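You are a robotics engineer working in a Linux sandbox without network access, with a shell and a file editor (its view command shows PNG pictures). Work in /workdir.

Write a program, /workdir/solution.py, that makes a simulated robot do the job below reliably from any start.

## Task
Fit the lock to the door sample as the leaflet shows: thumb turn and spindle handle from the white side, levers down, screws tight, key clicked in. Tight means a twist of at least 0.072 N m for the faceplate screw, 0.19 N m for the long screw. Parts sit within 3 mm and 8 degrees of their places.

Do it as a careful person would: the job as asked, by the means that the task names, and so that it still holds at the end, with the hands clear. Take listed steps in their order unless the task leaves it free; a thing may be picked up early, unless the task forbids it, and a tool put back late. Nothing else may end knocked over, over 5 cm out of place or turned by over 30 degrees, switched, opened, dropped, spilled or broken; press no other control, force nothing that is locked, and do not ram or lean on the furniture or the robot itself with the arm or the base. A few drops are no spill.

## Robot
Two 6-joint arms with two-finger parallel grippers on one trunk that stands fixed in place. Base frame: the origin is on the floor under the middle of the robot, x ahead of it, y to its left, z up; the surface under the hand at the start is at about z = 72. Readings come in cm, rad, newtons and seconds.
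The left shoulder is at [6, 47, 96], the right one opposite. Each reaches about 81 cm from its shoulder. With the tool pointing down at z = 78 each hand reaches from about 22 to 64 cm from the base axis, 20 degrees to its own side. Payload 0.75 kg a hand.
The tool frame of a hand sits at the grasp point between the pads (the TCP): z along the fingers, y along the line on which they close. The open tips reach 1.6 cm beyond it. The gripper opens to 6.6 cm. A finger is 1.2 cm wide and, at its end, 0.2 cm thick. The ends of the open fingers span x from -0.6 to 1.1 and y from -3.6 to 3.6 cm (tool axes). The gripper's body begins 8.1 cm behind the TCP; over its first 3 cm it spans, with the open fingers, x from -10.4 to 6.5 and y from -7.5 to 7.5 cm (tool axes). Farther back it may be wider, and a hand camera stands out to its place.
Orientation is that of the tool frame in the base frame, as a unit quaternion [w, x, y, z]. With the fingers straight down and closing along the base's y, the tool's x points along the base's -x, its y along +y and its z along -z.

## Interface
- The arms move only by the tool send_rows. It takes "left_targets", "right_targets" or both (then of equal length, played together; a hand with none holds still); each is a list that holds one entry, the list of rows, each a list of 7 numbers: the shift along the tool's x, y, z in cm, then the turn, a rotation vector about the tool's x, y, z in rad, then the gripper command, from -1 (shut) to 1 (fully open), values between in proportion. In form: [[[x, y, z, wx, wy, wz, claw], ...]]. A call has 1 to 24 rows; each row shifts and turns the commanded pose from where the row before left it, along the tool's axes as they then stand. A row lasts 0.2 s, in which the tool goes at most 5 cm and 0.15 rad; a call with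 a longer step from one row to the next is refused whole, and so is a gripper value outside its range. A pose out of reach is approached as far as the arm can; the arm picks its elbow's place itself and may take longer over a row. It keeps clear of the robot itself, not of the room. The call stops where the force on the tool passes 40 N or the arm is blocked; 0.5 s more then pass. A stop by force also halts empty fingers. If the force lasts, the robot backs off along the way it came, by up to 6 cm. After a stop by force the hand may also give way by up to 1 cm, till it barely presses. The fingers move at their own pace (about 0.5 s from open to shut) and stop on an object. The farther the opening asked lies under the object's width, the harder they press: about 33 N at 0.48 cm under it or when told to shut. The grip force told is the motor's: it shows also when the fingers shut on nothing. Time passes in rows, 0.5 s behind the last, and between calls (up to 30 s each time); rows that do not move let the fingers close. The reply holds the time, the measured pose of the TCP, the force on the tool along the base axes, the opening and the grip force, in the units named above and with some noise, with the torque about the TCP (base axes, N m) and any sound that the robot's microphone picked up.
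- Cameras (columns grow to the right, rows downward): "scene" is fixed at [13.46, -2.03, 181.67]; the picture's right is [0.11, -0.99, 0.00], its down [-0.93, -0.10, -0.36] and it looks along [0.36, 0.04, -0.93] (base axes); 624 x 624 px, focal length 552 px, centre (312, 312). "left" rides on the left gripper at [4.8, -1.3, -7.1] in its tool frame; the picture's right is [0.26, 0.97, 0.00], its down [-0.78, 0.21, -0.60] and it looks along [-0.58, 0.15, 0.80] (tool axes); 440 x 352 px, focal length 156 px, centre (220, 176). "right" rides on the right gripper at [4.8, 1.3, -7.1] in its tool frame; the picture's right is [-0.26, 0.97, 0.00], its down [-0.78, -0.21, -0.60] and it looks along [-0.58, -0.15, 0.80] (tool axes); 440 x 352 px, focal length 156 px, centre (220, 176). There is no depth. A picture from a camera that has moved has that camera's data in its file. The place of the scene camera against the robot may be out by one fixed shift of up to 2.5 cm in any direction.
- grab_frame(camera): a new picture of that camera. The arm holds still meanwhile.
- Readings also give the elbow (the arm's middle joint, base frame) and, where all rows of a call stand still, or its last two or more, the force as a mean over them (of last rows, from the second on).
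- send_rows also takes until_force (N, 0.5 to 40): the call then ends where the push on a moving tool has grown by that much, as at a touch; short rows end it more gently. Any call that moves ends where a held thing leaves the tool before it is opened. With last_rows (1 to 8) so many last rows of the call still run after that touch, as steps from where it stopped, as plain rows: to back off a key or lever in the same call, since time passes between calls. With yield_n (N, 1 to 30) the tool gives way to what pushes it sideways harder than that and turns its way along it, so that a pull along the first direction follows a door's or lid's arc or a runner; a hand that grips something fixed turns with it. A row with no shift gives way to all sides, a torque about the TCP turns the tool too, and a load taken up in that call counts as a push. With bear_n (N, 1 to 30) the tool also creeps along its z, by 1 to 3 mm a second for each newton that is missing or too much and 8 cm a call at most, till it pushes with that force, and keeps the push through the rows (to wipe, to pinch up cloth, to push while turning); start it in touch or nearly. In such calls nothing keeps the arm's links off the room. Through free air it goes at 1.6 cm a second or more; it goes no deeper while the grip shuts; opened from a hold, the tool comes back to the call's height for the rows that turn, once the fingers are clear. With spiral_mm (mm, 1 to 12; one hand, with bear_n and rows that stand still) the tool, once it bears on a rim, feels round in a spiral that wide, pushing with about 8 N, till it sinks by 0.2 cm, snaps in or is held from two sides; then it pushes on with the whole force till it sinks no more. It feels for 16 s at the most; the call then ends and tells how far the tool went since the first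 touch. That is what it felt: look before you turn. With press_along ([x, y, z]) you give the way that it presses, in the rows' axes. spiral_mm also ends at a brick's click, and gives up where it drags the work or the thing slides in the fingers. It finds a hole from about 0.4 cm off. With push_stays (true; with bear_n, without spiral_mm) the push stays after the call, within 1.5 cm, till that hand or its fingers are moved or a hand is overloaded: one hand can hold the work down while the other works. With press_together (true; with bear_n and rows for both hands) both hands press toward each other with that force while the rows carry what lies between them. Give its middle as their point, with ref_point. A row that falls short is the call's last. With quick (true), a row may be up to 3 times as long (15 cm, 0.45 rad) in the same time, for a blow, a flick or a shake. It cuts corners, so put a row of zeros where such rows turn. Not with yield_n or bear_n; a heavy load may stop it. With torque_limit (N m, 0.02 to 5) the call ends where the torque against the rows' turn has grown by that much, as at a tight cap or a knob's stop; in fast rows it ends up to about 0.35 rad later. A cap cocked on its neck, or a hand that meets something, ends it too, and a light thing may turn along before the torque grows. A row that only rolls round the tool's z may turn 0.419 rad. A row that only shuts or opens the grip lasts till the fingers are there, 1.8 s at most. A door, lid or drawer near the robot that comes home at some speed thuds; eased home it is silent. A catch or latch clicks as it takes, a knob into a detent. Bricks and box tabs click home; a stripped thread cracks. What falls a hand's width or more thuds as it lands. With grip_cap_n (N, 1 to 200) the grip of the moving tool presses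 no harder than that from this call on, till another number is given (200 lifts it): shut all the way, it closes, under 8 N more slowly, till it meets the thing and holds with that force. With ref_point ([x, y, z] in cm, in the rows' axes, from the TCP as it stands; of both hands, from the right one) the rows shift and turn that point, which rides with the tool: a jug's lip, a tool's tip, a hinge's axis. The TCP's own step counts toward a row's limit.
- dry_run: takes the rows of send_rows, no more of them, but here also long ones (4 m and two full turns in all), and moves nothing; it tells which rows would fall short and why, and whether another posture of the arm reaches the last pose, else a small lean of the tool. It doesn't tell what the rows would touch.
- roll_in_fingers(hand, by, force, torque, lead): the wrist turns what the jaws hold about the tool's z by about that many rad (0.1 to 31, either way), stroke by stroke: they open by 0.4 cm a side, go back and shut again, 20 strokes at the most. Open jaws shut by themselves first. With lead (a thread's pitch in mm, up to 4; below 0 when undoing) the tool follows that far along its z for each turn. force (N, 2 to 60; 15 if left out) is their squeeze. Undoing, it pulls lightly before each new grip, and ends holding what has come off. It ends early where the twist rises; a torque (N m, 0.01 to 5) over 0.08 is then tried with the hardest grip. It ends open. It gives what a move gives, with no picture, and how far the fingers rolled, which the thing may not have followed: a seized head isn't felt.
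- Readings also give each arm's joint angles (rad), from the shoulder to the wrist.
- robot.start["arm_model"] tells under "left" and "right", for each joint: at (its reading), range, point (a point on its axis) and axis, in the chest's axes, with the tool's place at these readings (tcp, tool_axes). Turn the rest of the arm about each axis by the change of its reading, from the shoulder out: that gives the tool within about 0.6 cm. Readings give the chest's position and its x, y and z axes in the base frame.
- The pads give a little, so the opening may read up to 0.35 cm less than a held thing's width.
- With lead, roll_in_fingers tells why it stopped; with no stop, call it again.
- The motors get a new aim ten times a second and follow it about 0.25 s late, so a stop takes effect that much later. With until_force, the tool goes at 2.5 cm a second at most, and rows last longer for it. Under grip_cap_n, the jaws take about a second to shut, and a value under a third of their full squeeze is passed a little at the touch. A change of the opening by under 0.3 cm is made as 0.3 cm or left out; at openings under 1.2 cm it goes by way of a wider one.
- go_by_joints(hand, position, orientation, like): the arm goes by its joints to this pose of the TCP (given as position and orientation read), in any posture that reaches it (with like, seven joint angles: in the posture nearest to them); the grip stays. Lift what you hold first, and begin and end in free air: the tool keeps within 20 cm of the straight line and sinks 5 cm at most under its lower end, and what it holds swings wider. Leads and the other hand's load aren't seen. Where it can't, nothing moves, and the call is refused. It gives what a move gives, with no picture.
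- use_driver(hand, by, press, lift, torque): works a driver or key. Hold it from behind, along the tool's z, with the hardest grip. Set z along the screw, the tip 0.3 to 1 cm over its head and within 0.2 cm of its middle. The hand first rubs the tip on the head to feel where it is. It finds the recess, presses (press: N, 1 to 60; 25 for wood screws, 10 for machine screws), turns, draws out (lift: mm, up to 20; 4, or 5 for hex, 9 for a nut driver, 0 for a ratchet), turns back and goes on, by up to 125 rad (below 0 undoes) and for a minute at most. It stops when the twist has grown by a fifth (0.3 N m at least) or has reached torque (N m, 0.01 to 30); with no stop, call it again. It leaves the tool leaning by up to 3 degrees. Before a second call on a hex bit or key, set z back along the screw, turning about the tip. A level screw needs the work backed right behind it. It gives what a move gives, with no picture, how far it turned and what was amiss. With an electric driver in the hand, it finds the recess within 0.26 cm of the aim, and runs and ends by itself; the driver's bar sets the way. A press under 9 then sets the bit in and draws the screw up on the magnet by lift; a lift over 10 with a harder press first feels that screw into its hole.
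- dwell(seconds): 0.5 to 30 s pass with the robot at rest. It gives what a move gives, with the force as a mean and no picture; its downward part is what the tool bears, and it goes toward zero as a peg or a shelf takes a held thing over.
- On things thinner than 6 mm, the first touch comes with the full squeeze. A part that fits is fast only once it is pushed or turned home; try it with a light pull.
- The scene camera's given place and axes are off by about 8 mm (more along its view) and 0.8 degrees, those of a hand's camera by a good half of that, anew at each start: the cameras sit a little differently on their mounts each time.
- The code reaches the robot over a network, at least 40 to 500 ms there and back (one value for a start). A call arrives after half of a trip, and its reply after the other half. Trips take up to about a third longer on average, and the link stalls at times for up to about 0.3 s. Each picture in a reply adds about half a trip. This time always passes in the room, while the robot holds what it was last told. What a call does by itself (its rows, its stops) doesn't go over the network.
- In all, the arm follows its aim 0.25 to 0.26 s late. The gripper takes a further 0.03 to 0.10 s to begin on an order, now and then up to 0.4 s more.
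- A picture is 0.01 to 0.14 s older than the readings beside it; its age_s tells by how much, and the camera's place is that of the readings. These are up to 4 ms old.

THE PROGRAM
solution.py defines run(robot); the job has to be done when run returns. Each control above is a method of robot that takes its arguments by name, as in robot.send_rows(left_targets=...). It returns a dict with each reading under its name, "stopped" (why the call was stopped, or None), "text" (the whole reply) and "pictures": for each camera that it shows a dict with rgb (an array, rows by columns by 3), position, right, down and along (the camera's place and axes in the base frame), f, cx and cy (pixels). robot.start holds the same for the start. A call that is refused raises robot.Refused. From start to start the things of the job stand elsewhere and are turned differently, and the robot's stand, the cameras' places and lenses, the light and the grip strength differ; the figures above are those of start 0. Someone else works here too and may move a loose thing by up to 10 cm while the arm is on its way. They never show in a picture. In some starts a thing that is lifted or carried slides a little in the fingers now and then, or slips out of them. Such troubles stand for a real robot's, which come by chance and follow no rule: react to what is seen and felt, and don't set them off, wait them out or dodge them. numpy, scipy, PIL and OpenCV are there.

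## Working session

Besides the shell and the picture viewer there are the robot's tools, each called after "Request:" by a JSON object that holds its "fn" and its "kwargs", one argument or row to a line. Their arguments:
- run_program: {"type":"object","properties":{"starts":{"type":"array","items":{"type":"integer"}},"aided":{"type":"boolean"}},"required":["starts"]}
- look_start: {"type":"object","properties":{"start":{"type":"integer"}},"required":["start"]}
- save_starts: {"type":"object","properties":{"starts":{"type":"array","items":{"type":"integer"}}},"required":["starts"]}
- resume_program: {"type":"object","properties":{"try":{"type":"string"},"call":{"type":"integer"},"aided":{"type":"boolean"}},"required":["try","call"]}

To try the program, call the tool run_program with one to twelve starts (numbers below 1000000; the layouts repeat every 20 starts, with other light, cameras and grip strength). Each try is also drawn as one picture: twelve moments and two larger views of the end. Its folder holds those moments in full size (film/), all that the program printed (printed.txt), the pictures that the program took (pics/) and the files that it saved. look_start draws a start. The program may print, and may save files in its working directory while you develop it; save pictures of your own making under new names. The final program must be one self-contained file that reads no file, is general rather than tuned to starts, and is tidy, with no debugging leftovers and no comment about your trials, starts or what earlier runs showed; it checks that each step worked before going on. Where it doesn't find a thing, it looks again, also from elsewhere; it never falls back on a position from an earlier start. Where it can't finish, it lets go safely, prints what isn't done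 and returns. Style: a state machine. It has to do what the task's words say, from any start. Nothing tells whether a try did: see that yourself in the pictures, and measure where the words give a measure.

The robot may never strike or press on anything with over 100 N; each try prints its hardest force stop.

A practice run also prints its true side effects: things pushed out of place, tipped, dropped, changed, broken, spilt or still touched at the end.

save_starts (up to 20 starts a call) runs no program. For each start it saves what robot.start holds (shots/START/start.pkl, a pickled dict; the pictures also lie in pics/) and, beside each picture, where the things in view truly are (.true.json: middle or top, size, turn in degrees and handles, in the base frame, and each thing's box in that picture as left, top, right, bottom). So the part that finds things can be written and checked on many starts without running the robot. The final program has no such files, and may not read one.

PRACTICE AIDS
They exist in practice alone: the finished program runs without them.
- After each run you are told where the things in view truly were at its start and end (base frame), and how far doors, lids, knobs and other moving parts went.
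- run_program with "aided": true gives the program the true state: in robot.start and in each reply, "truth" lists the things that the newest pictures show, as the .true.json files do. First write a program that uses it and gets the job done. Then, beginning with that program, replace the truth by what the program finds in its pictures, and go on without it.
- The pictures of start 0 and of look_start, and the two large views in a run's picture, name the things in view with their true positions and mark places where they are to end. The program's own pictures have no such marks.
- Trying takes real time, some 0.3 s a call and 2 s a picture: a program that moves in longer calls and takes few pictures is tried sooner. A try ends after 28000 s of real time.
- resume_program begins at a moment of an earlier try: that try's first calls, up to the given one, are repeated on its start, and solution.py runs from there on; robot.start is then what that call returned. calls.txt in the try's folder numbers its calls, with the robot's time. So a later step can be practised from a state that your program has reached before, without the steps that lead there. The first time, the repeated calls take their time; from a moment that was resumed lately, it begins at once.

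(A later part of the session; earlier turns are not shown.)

```bash
cd /workdir && cat src/40_vision.py src/50_scene.py
```

```text
# ----------------------------------------------------------------------------
# Vision: fitting shapes to the edges of a picture.
# ----------------------------------------------------------------------------

def sharp(slope, around):
    """What is left of a slope beyond that around it: much of an outline, little of a gleam or shadow."""
    return 1.4 * (slope - np.clip(around, np.minimum(slope, 0), np.maximum(slope, 0)))


class Picture:
    """A picture, the pose of its camera, and the part of it that the fingers leave free."""
    TURNS = 16

    def __init__(self, data, camera):
        self.rgb = np.asarray(data["rgb"], np.float32)
        self.camera = camera
        self.f, self.centre = data["f"], np.array([data["cx"], data["cy"]]) - 0.5
        self.free = np.ones(self.rgb.shape[:2], bool)
        red, green, blue = np.moveaxis(self.rgb, 2, 0)
        light = (red + green + blue) / 3
        self.gain = 130 / (cv2.GaussianBlur(light, (0, 0), 5) + 40)
        self.channels = cv2.GaussianBlur(np.dstack([light, 1.2 * (red - blue), 1.2 * (red - green)]), (0, 0), 0.6)
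        smooth = cv2.GaussianBlur(self.channels, (0, 0), 0.7)
        slopes = [cv2.Sobel(smooth, cv2.CV_32F, dx, 1 - dx, scale=0.125) * self.gain[..., None] for dx in (1, 0)]
        self.slopes = [sharp(slope, cv2.GaussianBlur(slope, (0, 0), 2)) for slope in slopes]
        self.maps = {}

    @property
    def eye(self):
        return self.camera[:3, 3]

    def project(self, points):
        local = (points - self.eye) @ self.camera[:3, :3]
        depth = np.maximum(local[..., 2], 0.3)
        return self.centre + self.f * local[..., :2] / depth[..., None], depth

    def ray(self, pixel):
        return self.camera[:3, :3] @ np.r_[(np.asarray(pixel) - self.centre) / self.f, 1.0]

    def shows(self, pixels, border=3):
        height, width = self.free.shape
        u, v = np.round(pixels[..., 0]).astype(int), np.round(pixels[..., 1]).astype(int)
        inside = (u >= border) & (u < width - border) & (v >= border) & (v < height - border)
        return inside & self.free[np.clip(v, 0, height - 1), np.clip(u, 0, width - 1)]

    def cover(self, points, margin):
        """Marks the hull of the points as hidden."""
        blind = np.zeros(self.free.shape, np.uint8)
        cv2.fillConvexPoly(blind, cv2.convexHull(self.project(points)[0].astype(np.int32)), 1)
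        self.free &= cv2.dilate(blind, np.ones((2 * margin + 1,) * 2, np.uint8)) == 0

    @staticmethod
    def strength(slope, cue):
        """How much a slope across an edge looks like the expected one, from 0 to 1."""
        size = np.sqrt((slope ** 2).sum(-1))
        signed = np.maximum(1.2 * (slope * CUES[cue]).sum(-1), 0.3 * size)
        return np.where(cue == ANY, size, signed)

    def edge_maps(self, cue, sector, spreads):
        """For one kind and direction of edge: how near such an edge is, at several spreads."""
        if (cue, sector) not in self.maps:
            c, s = np.cos(2 * np.pi * sector / self.TURNS), np.sin(2 * np.pi * sector / self.TURNS)
            across = self.slopes[0] * np.float32(c) + self.slopes[1] * np.float32(s)
            along = self.slopes[1] * np.float32(c) - self.slopes[0] * np.float32(s)
            value = self.strength(across, cue) - np.sqrt((along ** 2).sum(-1)) - 1
            value = np.maximum(value, 0).astype(np.float32)
            peak = cv2.dilate(value, np.ones((3, 3), np.uint8))
            value = value / (peak + 5) * value / (peak + 1e-3)
            value[~self.free] = 0.25
            layers = []
            for spread in spreads:
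                wide = cv2.dilate(value, np.ones((2 * (spread // 2) + 1,) * 2, np.uint8))
                layers.append((255 * cv2.blur(wide, (spread | 1,) * 2)).astype(np.uint8))
            self.maps[cue, sector] = np.array(layers)
        return self.maps[cue, sector]


class Sighting:
    """The edge points that a picture should show of a shape at a pose."""

    def __init__(self, picture, shape, where, solids=()):
        self.picture, self.origin = picture, where[:3, 3]
        rotation = where[:3, :3]
        rows, keep = shape.edges_from(place(inverse(where), picture.eye))
        points = place(where, rows[:, :3])
        pixels, depth = picture.project(points)
        keep &= (depth > 1.5) & picture.shows(pixels)
        keep[keep] = ~hidden(picture.eye, points[keep], shape.solids_at(where) + list(solids))
        self.index = np.flatnonzero(keep)
        rows, self.points, self.pixels = rows[keep], points[keep], pixels[keep]
        ahead = (np.eye(3)[:2] * picture.f - (self.pixels - picture.centre)[..., None] * Z) / depth[keep, None, None]
        ahead = ahead @ picture.camera[:3, :3].T
        self.flow = np.concatenate([ahead, np.cross((self.points - self.origin)[:, None], ahead)], 2)
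        tangent = np.einsum("nij,nj->ni", ahead, rows[:, 3:6] @ rotation.T)
        outward = np.einsum("nij,nj->ni", ahead, rows[:, 6:9] @ rotation.T)
        self.normals = unit(tangent[:, ::-1] * [1, -1])
        self.normals[(self.normals * outward).sum(1) < 0] *= -1
        self.cues = rows[:, 9].astype(int)
        self.weights = rows[:, 10] * np.minimum(np.linalg.norm(tangent, axis=1) * rows[:, 11] / 3, 1.5)
        self.across = np.einsum("ni,nij->nj", self.normals, self.flow)

    def search(self, covariance, rng, count=3):
        """The steps within the covariance that best lay the points on edges, best first."""
        spreads = (15, 9, 5, 3, 1)
        share = np.cumsum(self.weights) / self.weights.sum()
        chosen = np.searchsorted(share, (np.arange(200) + 0.5) / 200)
        angles = np.arctan2(self.normals[chosen, 1], self.normals[chosen, 0])
        sectors = np.round(angles / (2 * np.pi) * Picture.TURNS).astype(int) % Picture.TURNS
        sectors = np.where(self.cues[chosen] == ANY, sectors % (Picture.TURNS // 2), sectors)
        kinds, kind = np.unique(self.cues[chosen] * Picture.TURNS + sectors, return_inverse=True)
        maps = np.array([self.picture.edge_maps(*divmod(k, Picture.TURNS), spreads) for k in kinds])
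        flow, across = self.flow[chosen].reshape(-1, 6), self.across[chosen]
        prior, metric = np.linalg.inv(covariance), across.T @ across / len(across)
        limit = np.array(maps.shape[:1:-1]) - 1
        steps = np.vstack([np.zeros(6), rng.normal(size=(5000, 6)) @ np.linalg.cholesky(covariance).T * 1.2])
        reach = np.sqrt(np.trace(metric @ covariance))
        for level, spread in enumerate(spreads):
            if spread > 2 * reach + 3:
                continue
            for _ in range(2):
                pixels = self.pixels[chosen] + (steps @ flow.T).reshape(len(steps), -1, 2)
                u, v = np.moveaxis(np.clip(pixels + 0.5, 0, limit).astype(np.int32), 2, 0)
                score = maps[kind, level, v, u].mean(1) / 255 - 0.002 * ((steps @ prior) * steps).sum(1)
                best = self.distinct(steps[np.argsort(-score)[:600]], metric, 0.3 * spread, 100)
                scatter = np.linalg.cholesky(np.linalg.inv(prior * 4 + metric * 6 / (0.5 * spread + 0.5) ** 2))
                steps = np.vstack([best, np.repeat(best, 2000 // len(best), 0)])
                steps[len(best):] += rng.normal(size=(len(steps) - len(best), 6)) @ scatter.T
        return self.distinct(best, metric, 1.5, count)

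    @staticmethod
    def distinct(steps, metric, apart, count):
        """The first steps that differ from each other by so many pixels."""
        inner = steps @ metric @ steps.T
        near = np.diag(inner)[:, None] + np.diag(inner) - 2 * inner < apart ** 2
        left, taken = np.ones(len(steps), bool), []
        while left.any() and len(taken) < count:
            taken.append(left.argmax())
            left &= ~near[taken[-1]]
        return steps[taken]

    def measure(self, reach):
        """For each point: how far off the nearest fitting edge is, in pixels, and how clear."""
        offsets = np.arange(-reach - 3, reach + 3.01, 0.5)
        line = self.pixels[:, None] + offsets[:, None] * self.normals[:, None]
        side = (self.normals[:, ::-1] * [1, -1])[:, None]
        profile = sum(cv2.remap(self.picture.channels, (line + k * side).astype(np.float32), None, cv2.INTER_CUBIC,
                                borderMode=cv2.BORDER_REPLICATE) for k in (-1, 0, 1)) / 3
        u, v = np.round(self.pixels).astype(int).T
        slope = (profile[:, 2:] - profile[:, :-2]) * self.picture.gain[v, u, None, None]
        value = Picture.strength(0.75 * sharp(slope[:, 4:-4], (slope[:, :-8] + slope[:, 8:]) / 2), self.cues[:, None])
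        before, here, after = value[:, :-2], value[:, 1:-1], value[:, 2:]
        offsets = offsets[6:-6]
        merit = np.where((here > before) & (here >= after), here, 0) * np.exp(-0.5 * (offsets / (0.6 * reach)) ** 2)
        rows, best = np.arange(len(value)), merit.argmax(1)
        before, here, after = before[rows, best], here[rows, best], after[rows, best]
        offset = offsets[best] + np.clip(0.25 * (after - before) / (2 * here - before - after + 1e-6), -0.3, 0.3)
        clarity = np.where(merit[rows, best] > 0, here ** 2 / (here ** 2 + 36), 0)
        return offset, clarity


class Fit:
    """Where each picture shows a shape, how surely, and the share of its edges that they show there."""

    def __init__(self, poses, covariance, support=0.0, extent=0.0):
        self.poses, self.covariance, self.support, self.extent = poses, covariance, support, extent

    def steps(self, guess):
        return np.concatenate([difference(where, guess) for where in self.poses])


class Fitting:
    """The search for a shape in pictures of one moment. Each has its own pose of the shape, as its
    camera may be off; the covariance of the steps from the guess to these poses ties them together."""

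    def __init__(self, pictures, solids, shape, guess, covariance):
        self.pictures, self.solids, self.shape, self.guess = pictures, solids, shape, guess
        self.start, self.prior = Fit([guess] * len(pictures), covariance), np.linalg.inv(covariance)
        self.rng = np.random.default_rng(0)

    def sighting(self, fit, i):
        return Sighting(self.pictures[i], self.shape, fit.poses[i], self.solids[i])

    def merit(self, fit):
        step = fit.steps(self.guess)
        return fit.support - 0.003 * step @ self.prior @ step / len(self.pictures)

    def refine(self, fit, step, used):
        """Moves a fit by a step and draws it onto the nearest edges of the pictures that are used."""
        for reach in (4, 3, 2, 2):
            fit = Fit([nudged(*pair) for pair in zip(fit.poses, step.reshape(-1, 6))], fit.covariance)
            sightings = [(i, self.sighting(fit, i)) for i in used]
            sightings = [(i, sighting) for i, sighting in sightings if sighting.weights.sum() > 3]
            if not sightings:
                return self.start
            offset, clarity = np.hstack([sighting.measure(reach) for _, sighting in sightings])
            weights = np.hstack([sighting.weights for _, sighting in sightings])
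            across = np.vstack([np.kron(np.eye(len(fit.poses))[i], sighting.across) for i, sighting in sightings])
            step, back = 0 * step, -fit.steps(self.guess)
            for scale in (0.5, 0.35, 0.25, 0.25):
                agreement = 1 / (1 + ((offset - across @ step) / (scale * reach)) ** 2)
                weighted = across.T * (weights * clarity * agreement)
                covariance = np.linalg.inv(weighted @ across + self.prior)
                step = covariance @ (weighted @ offset + self.prior @ back)
        found = clarity * np.exp(-0.5 * ((offset - across @ step) / 0.8) ** 2)
        return Fit([nudged(*pair) for pair in zip(fit.poses, step.reshape(-1, 6))], covariance,
                   np.average(found, weights=weights), weights.sum())

    def leads(self, fit, i, covariance, count):
        """Steps from a fit, within the covariance, that lay the shape on edges of one picture."""
        sighting, own = self.sighting(fit, i), slice(6 * i, 6 * i + 6)
        if sighting.weights.sum() <= 3:
            return []
        steps = sighting.search(covariance[own, own], self.rng, count)
        return steps @ np.linalg.solve(covariance[own, own], covariance[own])

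    def best(self):
        every, still = range(len(self.pictures)), np.zeros(len(self.prior))
        fits = [self.refine(self.start, still, every)]
        for i in every:
            for step in self.leads(self.start, i, self.start.covariance, 3):
                fit = self.refine(self.start, step, [i])
                for j in set(every) - {i}:
                    fit = self.refine(fit, next(iter(self.leads(fit, j, 2 * fit.covariance, 1)), still), every)
                fits.append(fit)
        best = max(fits, key=self.merit)
        for i in every:
            if np.abs(self.sighting(best, i).across @ difference(best.poses[i], self.guess)).max(initial=0) > 6:
                fits += [self.refine(best, step, every) for step in self.leads(best, i, 0.1 * self.start.covariance, 3)]
        return max(fits, key=self.merit)


# ----------------------------------------------------------------------------
# The scene: a tree of frames whose errors one Kalman filter keeps track of.
# ----------------------------------------------------------------------------

def both(rotation):
    return np.kron(np.eye(2), rotation)


class Frame:
    """A pose relative to a parent frame; its error is a step in the parent's axes."""

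    def __init__(self, scene, parent, local, covariance):
        self.scene, self.parent, self.local = scene, parent, local
        self.slot = scene.enrol(self, covariance)

    @property
    def pose(self):
        return self.local if self.parent is None else self.parent.pose @ self.local

    def inherited(self, parent):
        """The parent's axes, and how the errors of the scene move this frame by way of that parent."""
        if parent is None:
            return np.eye(3), np.zeros((6, len(self.scene.covariance)))
        above = parent.pose
        return above[:3, :3], carry(self.pose[:3, 3] - above[:3, 3]) @ parent.effect()

    def own_effect(self):
        return np.eye(6)

    def effect(self, against=None):
        """How the errors of the scene move this frame, in base axes; or move it against another."""
        rotation, result = self.inherited(self.parent)
        result[:, self.slot] += both(rotation) @ self.own_effect()
        return result if against is None else result - self.inherited(against)[1]

    def spread(self, against=None):
        effect = self.effect(against)
        return effect @ self.scene.covariance @ effect.T

    def correct(self, step):
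        self.local = nudged(self.local, step)

    def loosen(self, covariance):
        """Adds doubt, given in the frame's own axes."""
        turned = both(self.local[:3, :3])
        self.scene.covariance[self.slot, self.slot] += turned @ covariance @ turned.T

    def reset(self, parent, local, covariance):
        """Forgets all that was known of the frame."""
        self.parent, self.local = parent, local
        self.scene.covariance[self.slot] = self.scene.covariance[:, self.slot] = 0
        self.loosen(covariance)

    def hand_to(self, parent):
        """From now on the frame moves with another parent."""
        rotation, inherited = self.inherited(parent)
        change = np.eye(len(self.scene.covariance))
        change[self.slot] = both(rotation.T) @ (self.effect() - inherited)
        self.scene.covariance = change @ self.scene.covariance @ change.T
        self.local, self.parent = self.pose if parent is None else inverse(parent.pose) @ self.pose, parent


class Thing(Frame):
    """A frame with a shape. Its play is how it may shift unnoticed, as a covariance in its own axes."""

    def __init__(self, scene, name, shape):
        super().__init__(scene, None, np.eye(4), doubt(0, 0))
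        self.name, self.shape, self.known, self.play = name, shape, False, None

    def outline(self, count=24):
        points = self.shape.balls(self.pose)[:, :3]
        return points[::max(1, len(points) // count)]

    def solids(self):
        return self.shape.solids_at(self.pose) if self.known else []


class Scene:
    def __init__(self):
        self.frames, self.arms, self.covariance = [], [], np.zeros((0, 0))

    def enrol(self, frame, covariance):
        slot = slice(len(self.covariance), len(self.covariance) + 6)
        self.covariance = np.pad(self.covariance, (0, 6))
        self.covariance[slot, slot] = covariance
        self.frames.append(frame)
        return slot

    def solids(self, without=()):
        return [solid for frame in self.frames if isinstance(frame, Thing) and frame not in without
                for solid in frame.solids()]

    def update(self, effect, prior, step, posterior):
        """Takes in that the errors' effect, which had the prior, is now this step with the posterior."""
        gain = self.covariance @ effect.T @ np.linalg.inv(prior)
        self.covariance -= gain @ (prior - posterior) @ gain.T
        self.covariance = (self.covariance + self.covariance.T) / 2
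        for frame in self.frames:
            frame.correct(gain[frame.slot] @ step)

    def tie(self, frame, against, where, covariance):
        """Takes in that a frame lies at a pose, as seen from another, within a covariance in base axes."""
        effect = frame.effect(against)
        spread = effect @ self.covariance @ effect.T
        self.update(effect, spread + covariance, difference(where, frame.pose), np.zeros((6, 6)))

    def fit(self, views, thing, extra=np.zeros((6, 6))):
        """Fits a thing to the arms' pictures near to where it is believed to be; returns also the prior."""
        effect = np.vstack([thing.effect(arm.camera) for arm in views])
        spread = (effect @ self.covariance @ effect.T + np.kron(np.eye(len(views)), doubt(0.015, 0.08))
                  + np.tile(extra, (len(views), len(views))))
        for arm, picture in views.items():
            picture.camera = arm.camera.pose
        solids = [self.solids(without=[thing]) + arm.other.solids() for arm in views]
        return Fitting(list(views.values()), solids, thing.shape, thing.pose, spread).best(), effect, spread

    def sight(self, views, thing):
        """Learns from a picture of one arm or both where a thing is, also if it has shifted;
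        tells whether they showed it."""
        fit, effect, spread = self.fit(views, thing)
        if thing.play is not None and fit.support < 0.85:
            turned = both(thing.pose[:3, :3])
            shift, _, wider = self.fit(views, thing, turned @ thing.play @ turned.T)
            if shift.support > max(fit.support + 0.07, thing.shape.LEAST):
                thing.loosen(thing.play)
                fit, spread = shift, wider
        seen = fit.support >= thing.shape.LEAST and fit.extent >= 8
        if seen:
            self.update(effect, spread, fit.steps(thing.pose), fit.covariance)
        return seen
```

```bash
cd /workdir && cat src/55_kinematics.py src/58_arm.py
```

```text
# ----------------------------------------------------------------------------
# Kinematics of one arm, for whole arrays of postures at once.
# ----------------------------------------------------------------------------

UPPER_ARM, FOREARM, HAND = np.array([6.0, 0.0, 30.0]), 30.0, 19.98
TOOL_AXES = np.array([[0, 0, 1.0], [0, 1, 0], [-1, 0, 0]])
LOWEST = np.array([-2.9, -1.6, 0.36, -2.95, -1.74, -2.95])
HIGHEST = np.array([2.9, 1.15, 2.75, 2.95, 1.9, 2.95])


def spin(axis, angles):
    """Rotations about one of the three axes."""
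    result = np.zeros(np.shape(angles) + (3, 3))
    i, j = (axis + 1) % 3, (axis + 2) % 3
    result[..., axis, axis] = 1
    result[..., i, i] = result[..., j, j] = np.cos(angles)
    result[..., j, i] = np.sin(angles)
    result[..., i, j] = -result[..., j, i]
    return result


def chain(sense, joints):
    """Tool pose against the shoulder, and each joint's axis and pivot. The left arm's sense is -1."""
    waist, shoulder, elbow, roll, pitch, twist = np.moveaxis(np.asarray(joints, float), -1, 0)
    base = spin(2, sense * waist)
    upper = base @ spin(1, shoulder)
    fore = upper @ spin(1, elbow - np.pi / 2) @ spin(0, sense * roll)
    hand = fore @ spin(1, pitch) @ spin(0, sense * twist)
    bend = upper @ UPPER_ARM
    wrist = bend + FOREARM * fore[..., 0]
    tool = np.zeros(base.shape[:-2] + (4, 4))
    tool[..., :3, :3], tool[..., :3, 3], tool[..., 3, 3] = hand @ TOOL_AXES, wrist + HAND * hand[..., 0], 1
    pivots = np.stack([0 * bend, 0 * bend, bend, wrist, wrist, wrist], -2)
    return tool, np.stack([sense * base[..., 2], base[..., 1], base[..., 1],
                           sense * fore[..., 0], fore[..., 1], sense * hand[..., 0]], -2), pivots


def jacobian(sense, joints):
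    tool, directions, pivots = chain(sense, joints)
    return np.vstack([np.cross(directions, tool[:3, 3] - pivots).T, directions.T])


def postures(sense, tool):
    """The two sets of joint angles, wrist bent either way, for tool poses; NaN where out of reach."""
    x, y, z = np.moveaxis(tool[..., :3, 3] - HAND * tool[..., :3, 2], -1, 0)
    upper, lean = np.linalg.norm(UPPER_ARM), np.arctan2(UPPER_ARM[0], UPPER_ARM[2])
    cosine = (x * x + y * y + z * z - upper ** 2 - FOREARM ** 2) / (2 * upper * FOREARM)
    bend = np.arccos(np.where(np.abs(cosine) <= 1, cosine, np.nan))
    rise = np.arctan2(z, np.hypot(x, y)) + np.arctan2(FOREARM * np.sin(bend), upper + FOREARM * np.cos(bend))
    waist, shoulder, elbow = np.arctan2(y, x), np.pi / 2 - lean - rise, bend + lean
    wrist = np.swapaxes(spin(2, waist) @ spin(1, shoulder + elbow - np.pi / 2), -1, -2) @ tool[..., :3, :3] @ TOOL_AXES.T
    return np.array([np.stack([sense * waist, shoulder, elbow,
                               sense * np.arctan2(way * wrist[..., 1, 0], -way * wrist[..., 2, 0]),
                               way * np.arccos(np.clip(wrist[..., 0, 0], -1, 1)),
                               sense * np.arctan2(way * wrist[..., 0, 1], way * wrist[..., 0, 2])], -1)
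                     for way in (1, -1)])


def leeway(joints):
    """How far the joints are from their nearest limit; below zero beyond it or out of reach."""
    return np.nan_to_num(np.minimum(joints - LOWEST, HIGHEST - joints).min(-1), nan=-1.0)


def ease(joints):
    """A merit for postures that are far from the limits, the straight wrist and a twisted forearm."""
    return (8 * np.minimum(leeway(joints), 0.35) + 4 * np.minimum(np.abs(joints[..., 4]), 0.4)
            - 0.15 * np.abs(joints[..., 3]) - 0.1 * np.abs(joints[..., 5]))


def gaps(centres, radii, solids):
    """The least gap between sets of balls and the solids."""
    if not solids:
        return np.full(centres.shape[:-2], np.inf)
    frames = np.array([solid[0] for solid in solids], np.float32)
    halves = np.array([solid[1] for solid in solids], np.float32)
    local = centres.astype(np.float32) @ np.concatenate(frames[:, :3, :3], 1)
    local = local.reshape(centres.shape[:-1] + (len(solids), 3)) - np.einsum("si,sij->sj", frames[:, :3, 3], frames[:, :3, :3])
    beyond = np.abs(local) - halves
    distance = np.sqrt((np.maximum(beyond, 0) ** 2).sum(-1)) + np.minimum(beyond.max(-1), 0)
    return (distance.min(-1) - radii).min(-1)


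# ----------------------------------------------------------------------------
# One arm: its calibration, its ways through free air and its closed-loop moves.
# ----------------------------------------------------------------------------

class Trouble(Exception):
    """A step did not go as planned."""


class Links(Frame):
    """The chain from shoulder to tool; its error is each joint's offset from its reading."""

    def __init__(self, scene, base, sense):
        super().__init__(scene, base, np.eye(4), np.eye(6) * (1.8 * DEG) ** 2)
        self.sense, self.readings, self.offsets = sense, np.zeros(6), np.zeros(6)

    def own_effect(self):
        return jacobian(self.sense, self.readings + self.offsets)

    def correct(self, step):
        self.offsets = self.offsets + step
        self.local = chain(self.sense, self.readings + self.offsets)[0]


class Friction:
    """Learns by how much each joint's aim must lead it: sag + way * drag."""
    SCATTER = np.array([0.9, 1.5, 2.2, 3, 2.5, 4]) * 1e-3
    SAG_DOUBT, DRAG_DOUBT = np.array([1, 7, 6, 8, 6, 5]) * 1e-3, np.array([0.6, 2.5, 1.2, 1, 1, 1]) * 1e-3

    def __init__(self):
        self.sag = np.array([0, -13, -3, 0, 0, 0]) * 1e-3
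        self.usual = np.array([2.3, 14.5, 7, 2.5, 3, 2]) * 1e-3
        self.drag, self.covariance = self.usual, np.zeros((6, 2, 2))
        self.forget(1.0)

    def forget(self, share):
        self.drag = self.drag + share * (self.usual - self.drag)
        self.covariance *= 1 - share
        self.covariance[:, 0, 0] += share * self.SAG_DOUBT ** 2
        self.covariance[:, 1, 1] += share * self.DRAG_DOUBT ** 2

    def lead(self, ways):
        return self.sag + ways * self.drag

    def learn(self, lags, moved, ways):
        """A joint that moved shows its lead; one that stuck shows only that it needs more."""
        short = np.clip(1.5e-3 - moved * ways, 0, 2.5e-3)
        pattern = np.column_stack([np.ones(6), ways]) * (ways != 0)[:, None]
        cross = np.einsum("jab,jb->ja", self.covariance, pattern)
        sigma = np.sqrt((cross * pattern).sum(1) + self.SCATTER ** 2)
        excess = np.clip((ways * (lags - self.lead(ways)) - short) / sigma, -3, 3)
        beyond = np.sqrt(2 / np.pi) / erfcx(excess / np.sqrt(2))
        surprise, told = np.where(short > 0, [beyond, beyond * (beyond - excess)], [excess, np.ones(6)])
        gain = cross / sigma[:, None]
        self.sag = self.sag + gain[:, 0] * surprise * ways
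        self.drag = np.clip(self.drag + gain[:, 1] * surprise * ways, 0.3 * self.usual, 1.6 * self.usual)
        self.covariance -= told[:, None, None] * gain[:, :, None] * gain[:, None]


class Arm:
    STIFFNESS = np.array([43, 265, 227, 30, 100, 10.0])    # N m / rad
    LEVERS = np.array([60, 55, 40, 14, 22, 10.0])          # about how far the hand goes per rad
    SLACK = doubt(0.07, 0.15, lever=(0, 0, 10))            # what the calibration cannot explain
    SUBSETS = [np.flatnonzero(mask >> np.arange(6) & 1) for mask in range(64)]
    FIXTURES = [(pose((-1, 0, 41)), np.array([18.5, 70, 41.5]), False)]

    def __init__(self, robot, scene, name):
        self.robot, self.scene, self.name = robot, scene, name
        self.sense = -1 if name == "left" else 1
        self.shoulder = pose((6, -47 * self.sense, 96))
        self.base = Frame(scene, None, self.shoulder, doubt(0.4, 0.5))
        self.links = Links(scene, self.base, self.sense)
        self.tool = Frame(scene, self.links, np.eye(4), self.SLACK)
        self.friction, self.claw, self.load = Friction(), 1.0, None
        self.read(robot.start)
        self.command, self.aim, self.target = self.measured, self.joints, self.joints
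        self.ways = np.zeros(6)
        data = robot.start["pictures"][name]
        view = pose(data["position"], axes(data["along"], data["right"]))
        self.camera = Frame(scene, self.tool, inverse(self.measured) @ view, doubt(0.4, 0.4))
        self.lens = data
        scene.arms.append(self)

    @property
    def other(self):
        return next(arm for arm in self.scene.arms if arm is not self)

    @property
    def joints(self):
        return self.links.readings

    # Readings

    def read(self, reply):
        w, x, y, z = reply[self.name + "_orientation"]
        self.measured = pose(reply[self.name + "_position"], Rotation.from_quat([x, y, z, w]).as_matrix())
        self.opening = reply[self.name + "_grip_width"]
        self.force = np.array(reply.get(self.name + "_mean force", reply[self.name + "_contact_force"]))
        self.torque = np.array(reply[self.name + "_ft_torque"])
        joints = np.delete(reply[self.name + "_joint angles"], 2)
        trust = np.repeat([0.12, 0.7], 3)
        miss = trust * difference(self.measured, self.shoulder @ chain(self.sense, joints)[0])
        effect = trust[:, None] * jacobian(self.sense, joints)
        joints = joints + np.linalg.solve(effect.T @ effect + np.eye(6), effect.T @ miss)
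        way = np.abs(joints - self.joints).sum()
        self.links.readings = joints
        self.links.correct(0)
        if way > 0.004:
            self.fade(np.exp(-way / 0.8))
            self.friction.forget(min(0.3 * way + way ** 2, 1.0))

    def fade(self, kept):
        """What was learnt of the slack holds only near the posture where it was seen."""
        slot, covariance = self.tool.slot, self.scene.covariance
        covariance[slot] *= kept
        covariance[:, slot] *= kept
        covariance[slot, slot] += (1 - kept ** 2) * self.SLACK
        self.tool.local = between(np.eye(4), self.tool.local, kept)

    def call(self, method, **arguments):
        reply = method(**arguments)
        for arm in self.scene.arms:
            arm.read(reply)
        return reply

    def look(self):
        return self.masked(self.robot.grab_frame(camera=self.name)["pictures"][self.name])

    def masked(self, data):
        picture = Picture(data, self.camera.pose)
        for side in (-1, 1):
            picture.cover(place(self.tool.pose, finger_hull(self.opening, side)), 2)
        return picture

    # Postures

    def solve(self, tools):
        """Both sets of joint readings at which the tool truly has these poses."""
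        return postures(self.sense, inverse(self.base.pose) @ tools @ inverse(self.tool.local)) - self.links.offsets

    def nearest(self, tool, joints):
        options = self.solve(tool)
        options[:, 3::2] = (options[:, 3::2] - joints[3::2] + np.pi) % (2 * np.pi) + joints[3::2] - np.pi
        return options[np.argmin(np.nan_to_num(np.abs(options - joints).sum(1)))]

    def balls(self, joints, opening=None, laden=True):
        """Centres and radii of balls that fill out the arm and its load."""
        tool, _, pivots = chain(self.sense, joints + self.links.offsets)
        shares = np.linspace(0, 1, 6)[:, None]
        centres = [hands(tool, self.opening if opening is None else opening),
                   pivots[..., 2:3, :] * (1 - shares) + pivots[..., 3:4, :] * shares]
        radii = [HAND_RADII, np.full(6, 4.0)]
        if laden and self.load is not None:
            balls = self.load.shape.balls(self.load.local)
            centres.append(place(tool, balls[:, :3]))
            radii.append(balls[:, 3])
        return place(self.base.pose, np.concatenate(centres, -2)), np.concatenate(radii)

    def solids(self):
        centres, radii = self.balls(self.joints, laden=False)
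        return [(pose(centre, self.tool.pose[:3, :3]), np.full(3, 0.75 * radius), False)
                for centre, radius in zip(centres, radii)]

    def clearance(self, joints, without=(), opening=None, laden=True, alone=False):
        """The least gap that the arm leaves in each posture to the bench, the things and the other arm."""
        centres, radii = self.balls(joints, opening, laden)
        gap = np.minimum(gaps(centres, radii, self.scene.solids([self.load, *without]) + self.FIXTURES),
                         (centres[..., 2] - radii).min(-1) - BENCH)
        if alone:
            return gap
        others, their_radii = self.other.balls(self.other.joints, laden=False)
        apart = (cdist(centres.reshape(-1, 3), others) - their_radii).min(1).reshape(centres.shape[:-1])
        return np.minimum(gap, (apart - radii).min(-1) - 0.5)

    def route(self, goal, margin=2.5, tilt=180):
        """Postures that lead to a goal through free air, with the load tilted by no more than asked."""
        start, rng = self.joints, np.random.default_rng(0)
        ends = np.array([start, goal])
        allowed = np.minimum(self.clearance(ends) - 0.3, margin)
        if allowed[1] < -1:
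            raise Trouble(f"something is in the {self.name} arm's way")
        up = chain(self.sense, start)[0][2, :3]

        def clear(joints):
            away = np.abs((joints[:, None] - ends) * self.LEVERS).sum(2)
            upright = chain(self.sense, joints)[0][:, 2, :3] @ up >= np.cos(tilt * DEG) - 1e-9
            return upright & (self.clearance(joints) > np.minimum((allowed + 0.08 * away).min(1), margin))

        def free(a, b):
            return clear(np.linspace(a, b, int(np.abs((b - a) * self.LEVERS).sum() / 2.5) + 3)).all()

        if free(start, goal):
            return [goal]
        samples = start + np.clip(rng.uniform(-0.3, 1.3, (500, 1)), 0, 1) * (goal - start)
        samples += rng.uniform(0, 1, (500, 1)) * (rng.normal(size=(500, 6)) * [0.3, 0.3, 0.4, 0.4, 0.4, 0.4]
                                                  + [0, -0.6, 0.1, 0, 0.2, 0])
        samples = samples[leeway(samples) > 0]
        nodes = np.vstack([ends, samples[clear(samples)][:120]])
        lengths, checked = cdist(nodes * self.LEVERS, nodes * self.LEVERS) ** 1.2 + 8, set()
        for _ in range(600):
            distances, before = dijkstra(lengths, indices=0, return_predecessors=True)
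            if np.isinf(distances[1]):
                break
            path = [1]
            while path[0]:
                path.insert(0, before[path[0]])
            for a, b in zip(path, path[1:]):
                if (a, b) not in checked and not free(nodes[a], nodes[b]):
                    lengths[a, b] = lengths[b, a] = 0
                    break
                checked.add((a, b))
            else:
                return list(nodes[path[1:]])
        raise Trouble(f"the {self.name} arm finds no free way")

    def vantage(self, points, direction, distance, margin=2.5):
        """A posture from which the camera sees the points from about that direction and distance."""
        rng, count, middle = np.random.default_rng(0), 3000, np.mean(points, 0)
        picture = self.masked(self.lens)
        wander = np.linspace(0, 1, count)[:, None]
        views = unit(unit(direction) + 0.45 * wander * rng.normal(size=(count, 3)))
        ranges = distance * (1 + 0.5 * wander ** 2 * rng.uniform(size=(count, 1)))
        sides = unit(np.cross(views, rng.normal(size=(count, 3))))
        cameras = np.tile(np.eye(4), (count, 1, 1))
        aside = spin(1, rng.normal(size=count) * 0.2) @ spin(0, rng.uniform(-0.65, -0.2, count))
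        cameras[:, :3, :3] = np.stack([sides, np.cross(views, sides), views], 2) @ aside
        cameras[:, :3, 3] = middle - views * ranges
        local = (points - cameras[:, None, :3, 3]) @ cameras[:, :3, :3]
        pixels = picture.centre + picture.f * local[..., :2] / np.maximum(local[..., 2:], 0.1)
        shown = np.mean([picture.shows(pixels + [0, shift], 15) for shift in (0, 15)], (0, 2))
        joints = self.solve(cameras @ inverse(self.camera.local))
        cost = (8 * (1 - shown) + 3 * np.linalg.norm(views - unit(direction), axis=1) + 2 * ranges[:, 0] / distance
                + 0.008 * np.abs((joints - self.joints) * self.LEVERS).sum(-1) + 0.15 * np.abs(joints[..., 3]))
        cost[(leeway(joints) < 0.03) | (np.abs(joints[..., 4]) < 0.2)] = np.inf
        order = np.argsort(cost.ravel())[:min(np.isfinite(cost).sum(), 600)]
        order = order[self.clearance(joints.reshape(-1, 6)[order]) > margin][:25]
        if not len(order):
            raise Trouble(f"the {self.name} arm finds no place to look from")
        solids = self.other.solids()
        veiled = [hidden(cameras[i % count, :3, 3], points, solids).mean() for i in order]
        return joints.reshape(-1, 6)[order[np.argmin(cost.ravel()[order] + 8 * np.array(veiled))]]

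    # Moves

    def rows_to(self, aims, pace):
        """Rows that lead the aim through these joint angles, easing off at both ends."""
        path, marks = np.array([self.aim, *aims]), [0.0]
        for start, end in zip(path, path[1:]):
            tools = chain(self.sense, np.linspace(start, end, 5))[0]
            motion = np.array([difference(b, a) for a, b in zip(tools, tools[1:])])
            marks.append(marks[-1] + max(4 * np.linalg.norm(motion[:, :3], axis=1).max(), 1e-3,
                                         4 * np.linalg.norm(motion[:, 3:], axis=1).max() / 0.03,
                                         np.abs(end - start).max() / 0.035))
        stops = [0.0]
        while stops[-1] < marks[-1]:
            done, left = stops[-1], marks[-1] - stops[-1]
            stops.append(min(done + min(pace, 1 + 1.5 * done, 0.15 + 0.55 * left), marks[-1]))
        stops = sorted({*stops[1:], *np.array(marks[1:])[np.diff(marks) > 2 * pace]})
        aims = np.column_stack([np.interp(stops, marks, angles) for angles in path.T])
        rows = []
        for tool in self.shoulder @ chain(self.sense, aims)[0]:
            change = inverse(self.command) @ tool
            shift, twist = change[:3, 3].round(2), turn_vector(change[:3, :3]).round(4)
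            self.command = self.command @ pose(shift, turn(twist))
            rows.append([*shift.tolist(), *twist.tolist(), self.claw])
        self.aim = path[-1]
        return rows

    def send(self, rows, **options):
        for first in range(0, len(rows), 24):
            reply = self.call(self.robot.send_rows, **{self.name + "_targets": [rows[first:first + 24]]}, **options)
            if reply["stopped"] or "out of reach" in reply["text"]:
                self.rest()
                raise Trouble(reply["stopped"] or f"the {self.name} arm fell short")
        return reply

    def rest(self):
        """Sets the aim to where the arm is; so it is known again after a move that was cut short."""
        self.target, self.ways = self.joints, np.zeros(6)
        self.aim = self.joints + self.friction.sag + self.give(self.joints)
        self.command = self.shoulder @ chain(self.sense, self.aim)[0]
        x, y, z, w = Rotation.from_matrix(self.command[:3, :3]).as_quat().tolist()
        self.call(self.robot.go_by_joints, hand=self.name, position=self.command[:3, 3].tolist(),
                  orientation=[w, x, y, z], like=np.insert(self.aim, 2, 0).tolist())

    def give(self, joints, force=np.zeros(3)):
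        """How far the soft joints yield when the tool bears its load and pushes with a force."""
        effect = jacobian(self.sense, joints)
        torques = force @ effect[:3]
        if self.load is not None:
            lever = chain(self.sense, joints)[0][:3, :3] @ place(self.load.local, self.load.centre)
            torques = torques + self.load.weight * (carry(lever) @ effect)[2]
        return torques / 100 / self.STIFFNESS

    def follow(self, targets, pace=4.0, force=np.zeros(3), free=True):
        """Leads the joints through these readings, the tool pushing with a force."""
        before, aims = self.joints, []
        for target in targets:
            step = target - self.target
            self.ways = np.where(np.abs(step) > 0.004 * np.abs(step).max(), np.sign(step), self.ways)
            self.target = target
            aims.append(target + self.friction.lead(self.ways) + self.give(target, force))
        text = self.send(self.rows_to(aims, pace))["text"]
        if free:
            self.friction.learn(self.aim - self.joints - self.give(self.joints), self.joints - before, self.ways)
        return text

    def travel(self, goal, pace=4.0, **limits):
        self.follow(self.route(goal, **limits), pace)

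    def track(self, tools):
        """The joint readings along tool poses, going on from the last target."""
        targets = [self.target]
        for tool in tools:
            targets.append(self.nearest(tool, targets[-1]))
            if leeway(targets[-1]) < -0.04:
                raise Trouble(f"the {self.name} arm cannot reach that far")
        return targets[1:]

    def line(self, goal, pace=1.5, free=True):
        """Moves the tool straight to a pose."""
        start, self.target = self.tool.pose, self.joints
        step = difference(goal, start)
        count = int(max(np.linalg.norm(step[:3]), 25 * np.linalg.norm(step[3:])) / pace) + 1
        self.follow(self.track([between(start, goal, (i + 1) / count) for i in range(count)]), free=free)

    def settle(self, goal, tolerance, tries=10, free=True):
        """Brings the tool to a pose within a covariance, each time by the joints that spoil the least."""
        weight = np.linalg.cholesky(np.linalg.inv(tolerance)).T
        for _ in range(tries):
            miss = weight @ difference(goal, self.tool.pose)
            if np.linalg.norm(miss) < 1:
                return True
            effect = weight @ self.tool.effect()[:, self.links.slot]
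            noise = ((effect * Friction.SCATTER) ** 2).sum(0)
            options = []
            for subset in self.SUBSETS[1:]:
                part, step = effect[:, subset], np.zeros(6)
                step[subset] = np.linalg.solve(part.T @ part + 200 * np.eye(len(subset)), part.T @ miss)
                options.append((((miss - effect @ step) ** 2).sum() + noise[subset].sum(), step))
            step = min(options, key=lambda option: option[0])[1]
            self.target, self.ways = self.joints, np.zeros(6)
            self.follow([self.joints + step], free=free)
        return np.linalg.norm(weight @ difference(goal, self.tool.pose)) < 1

    def lean(self, goal, force):
        """Aims the tool at a pose and adds what it takes to push with a force there; returns the reply's text."""
        self.target = self.joints
        return self.follow(self.track([goal]), force=force, free=False)

    def haul(self, goal, limit, stride=0.8, force=0.0):
        """Moves the tool straight to a pose against a load, by a force up to a limit; returns the way left."""
        way = unit(goal[:3, 3] - self.tool.pose[:3, 3])
        force = force * way
        for _ in range(70):
            left = way @ difference(goal, self.tool.pose)[:3]
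            if left < 0.15 or force @ way > limit:
                break
            stop = shifted(goal, -way * max(left - stride, 0))
            self.lean(stop, force)
            miss = difference(stop, self.tool.pose)[:3]
            force = force + 1.5 * miss + 1.5 * way * np.clip(miss @ way / min(left, stride), -1, 1)
        return left

    def back_off(self, way=3.5):
        self.line(self.tool.pose @ pose(-way * Z))

    def relax(self):
        self.target, self.ways = self.joints, np.zeros(6)
        self.follow([self.joints], pace=1.5, free=False)

    def grip(self, opening, **options):
        self.claw = float(np.clip(opening / 3.3 - 1, -1, 1))
        self.send([[0, 0, 0, 0, 0, 0, self.claw]] * 2, **options)
        return self.opening
```

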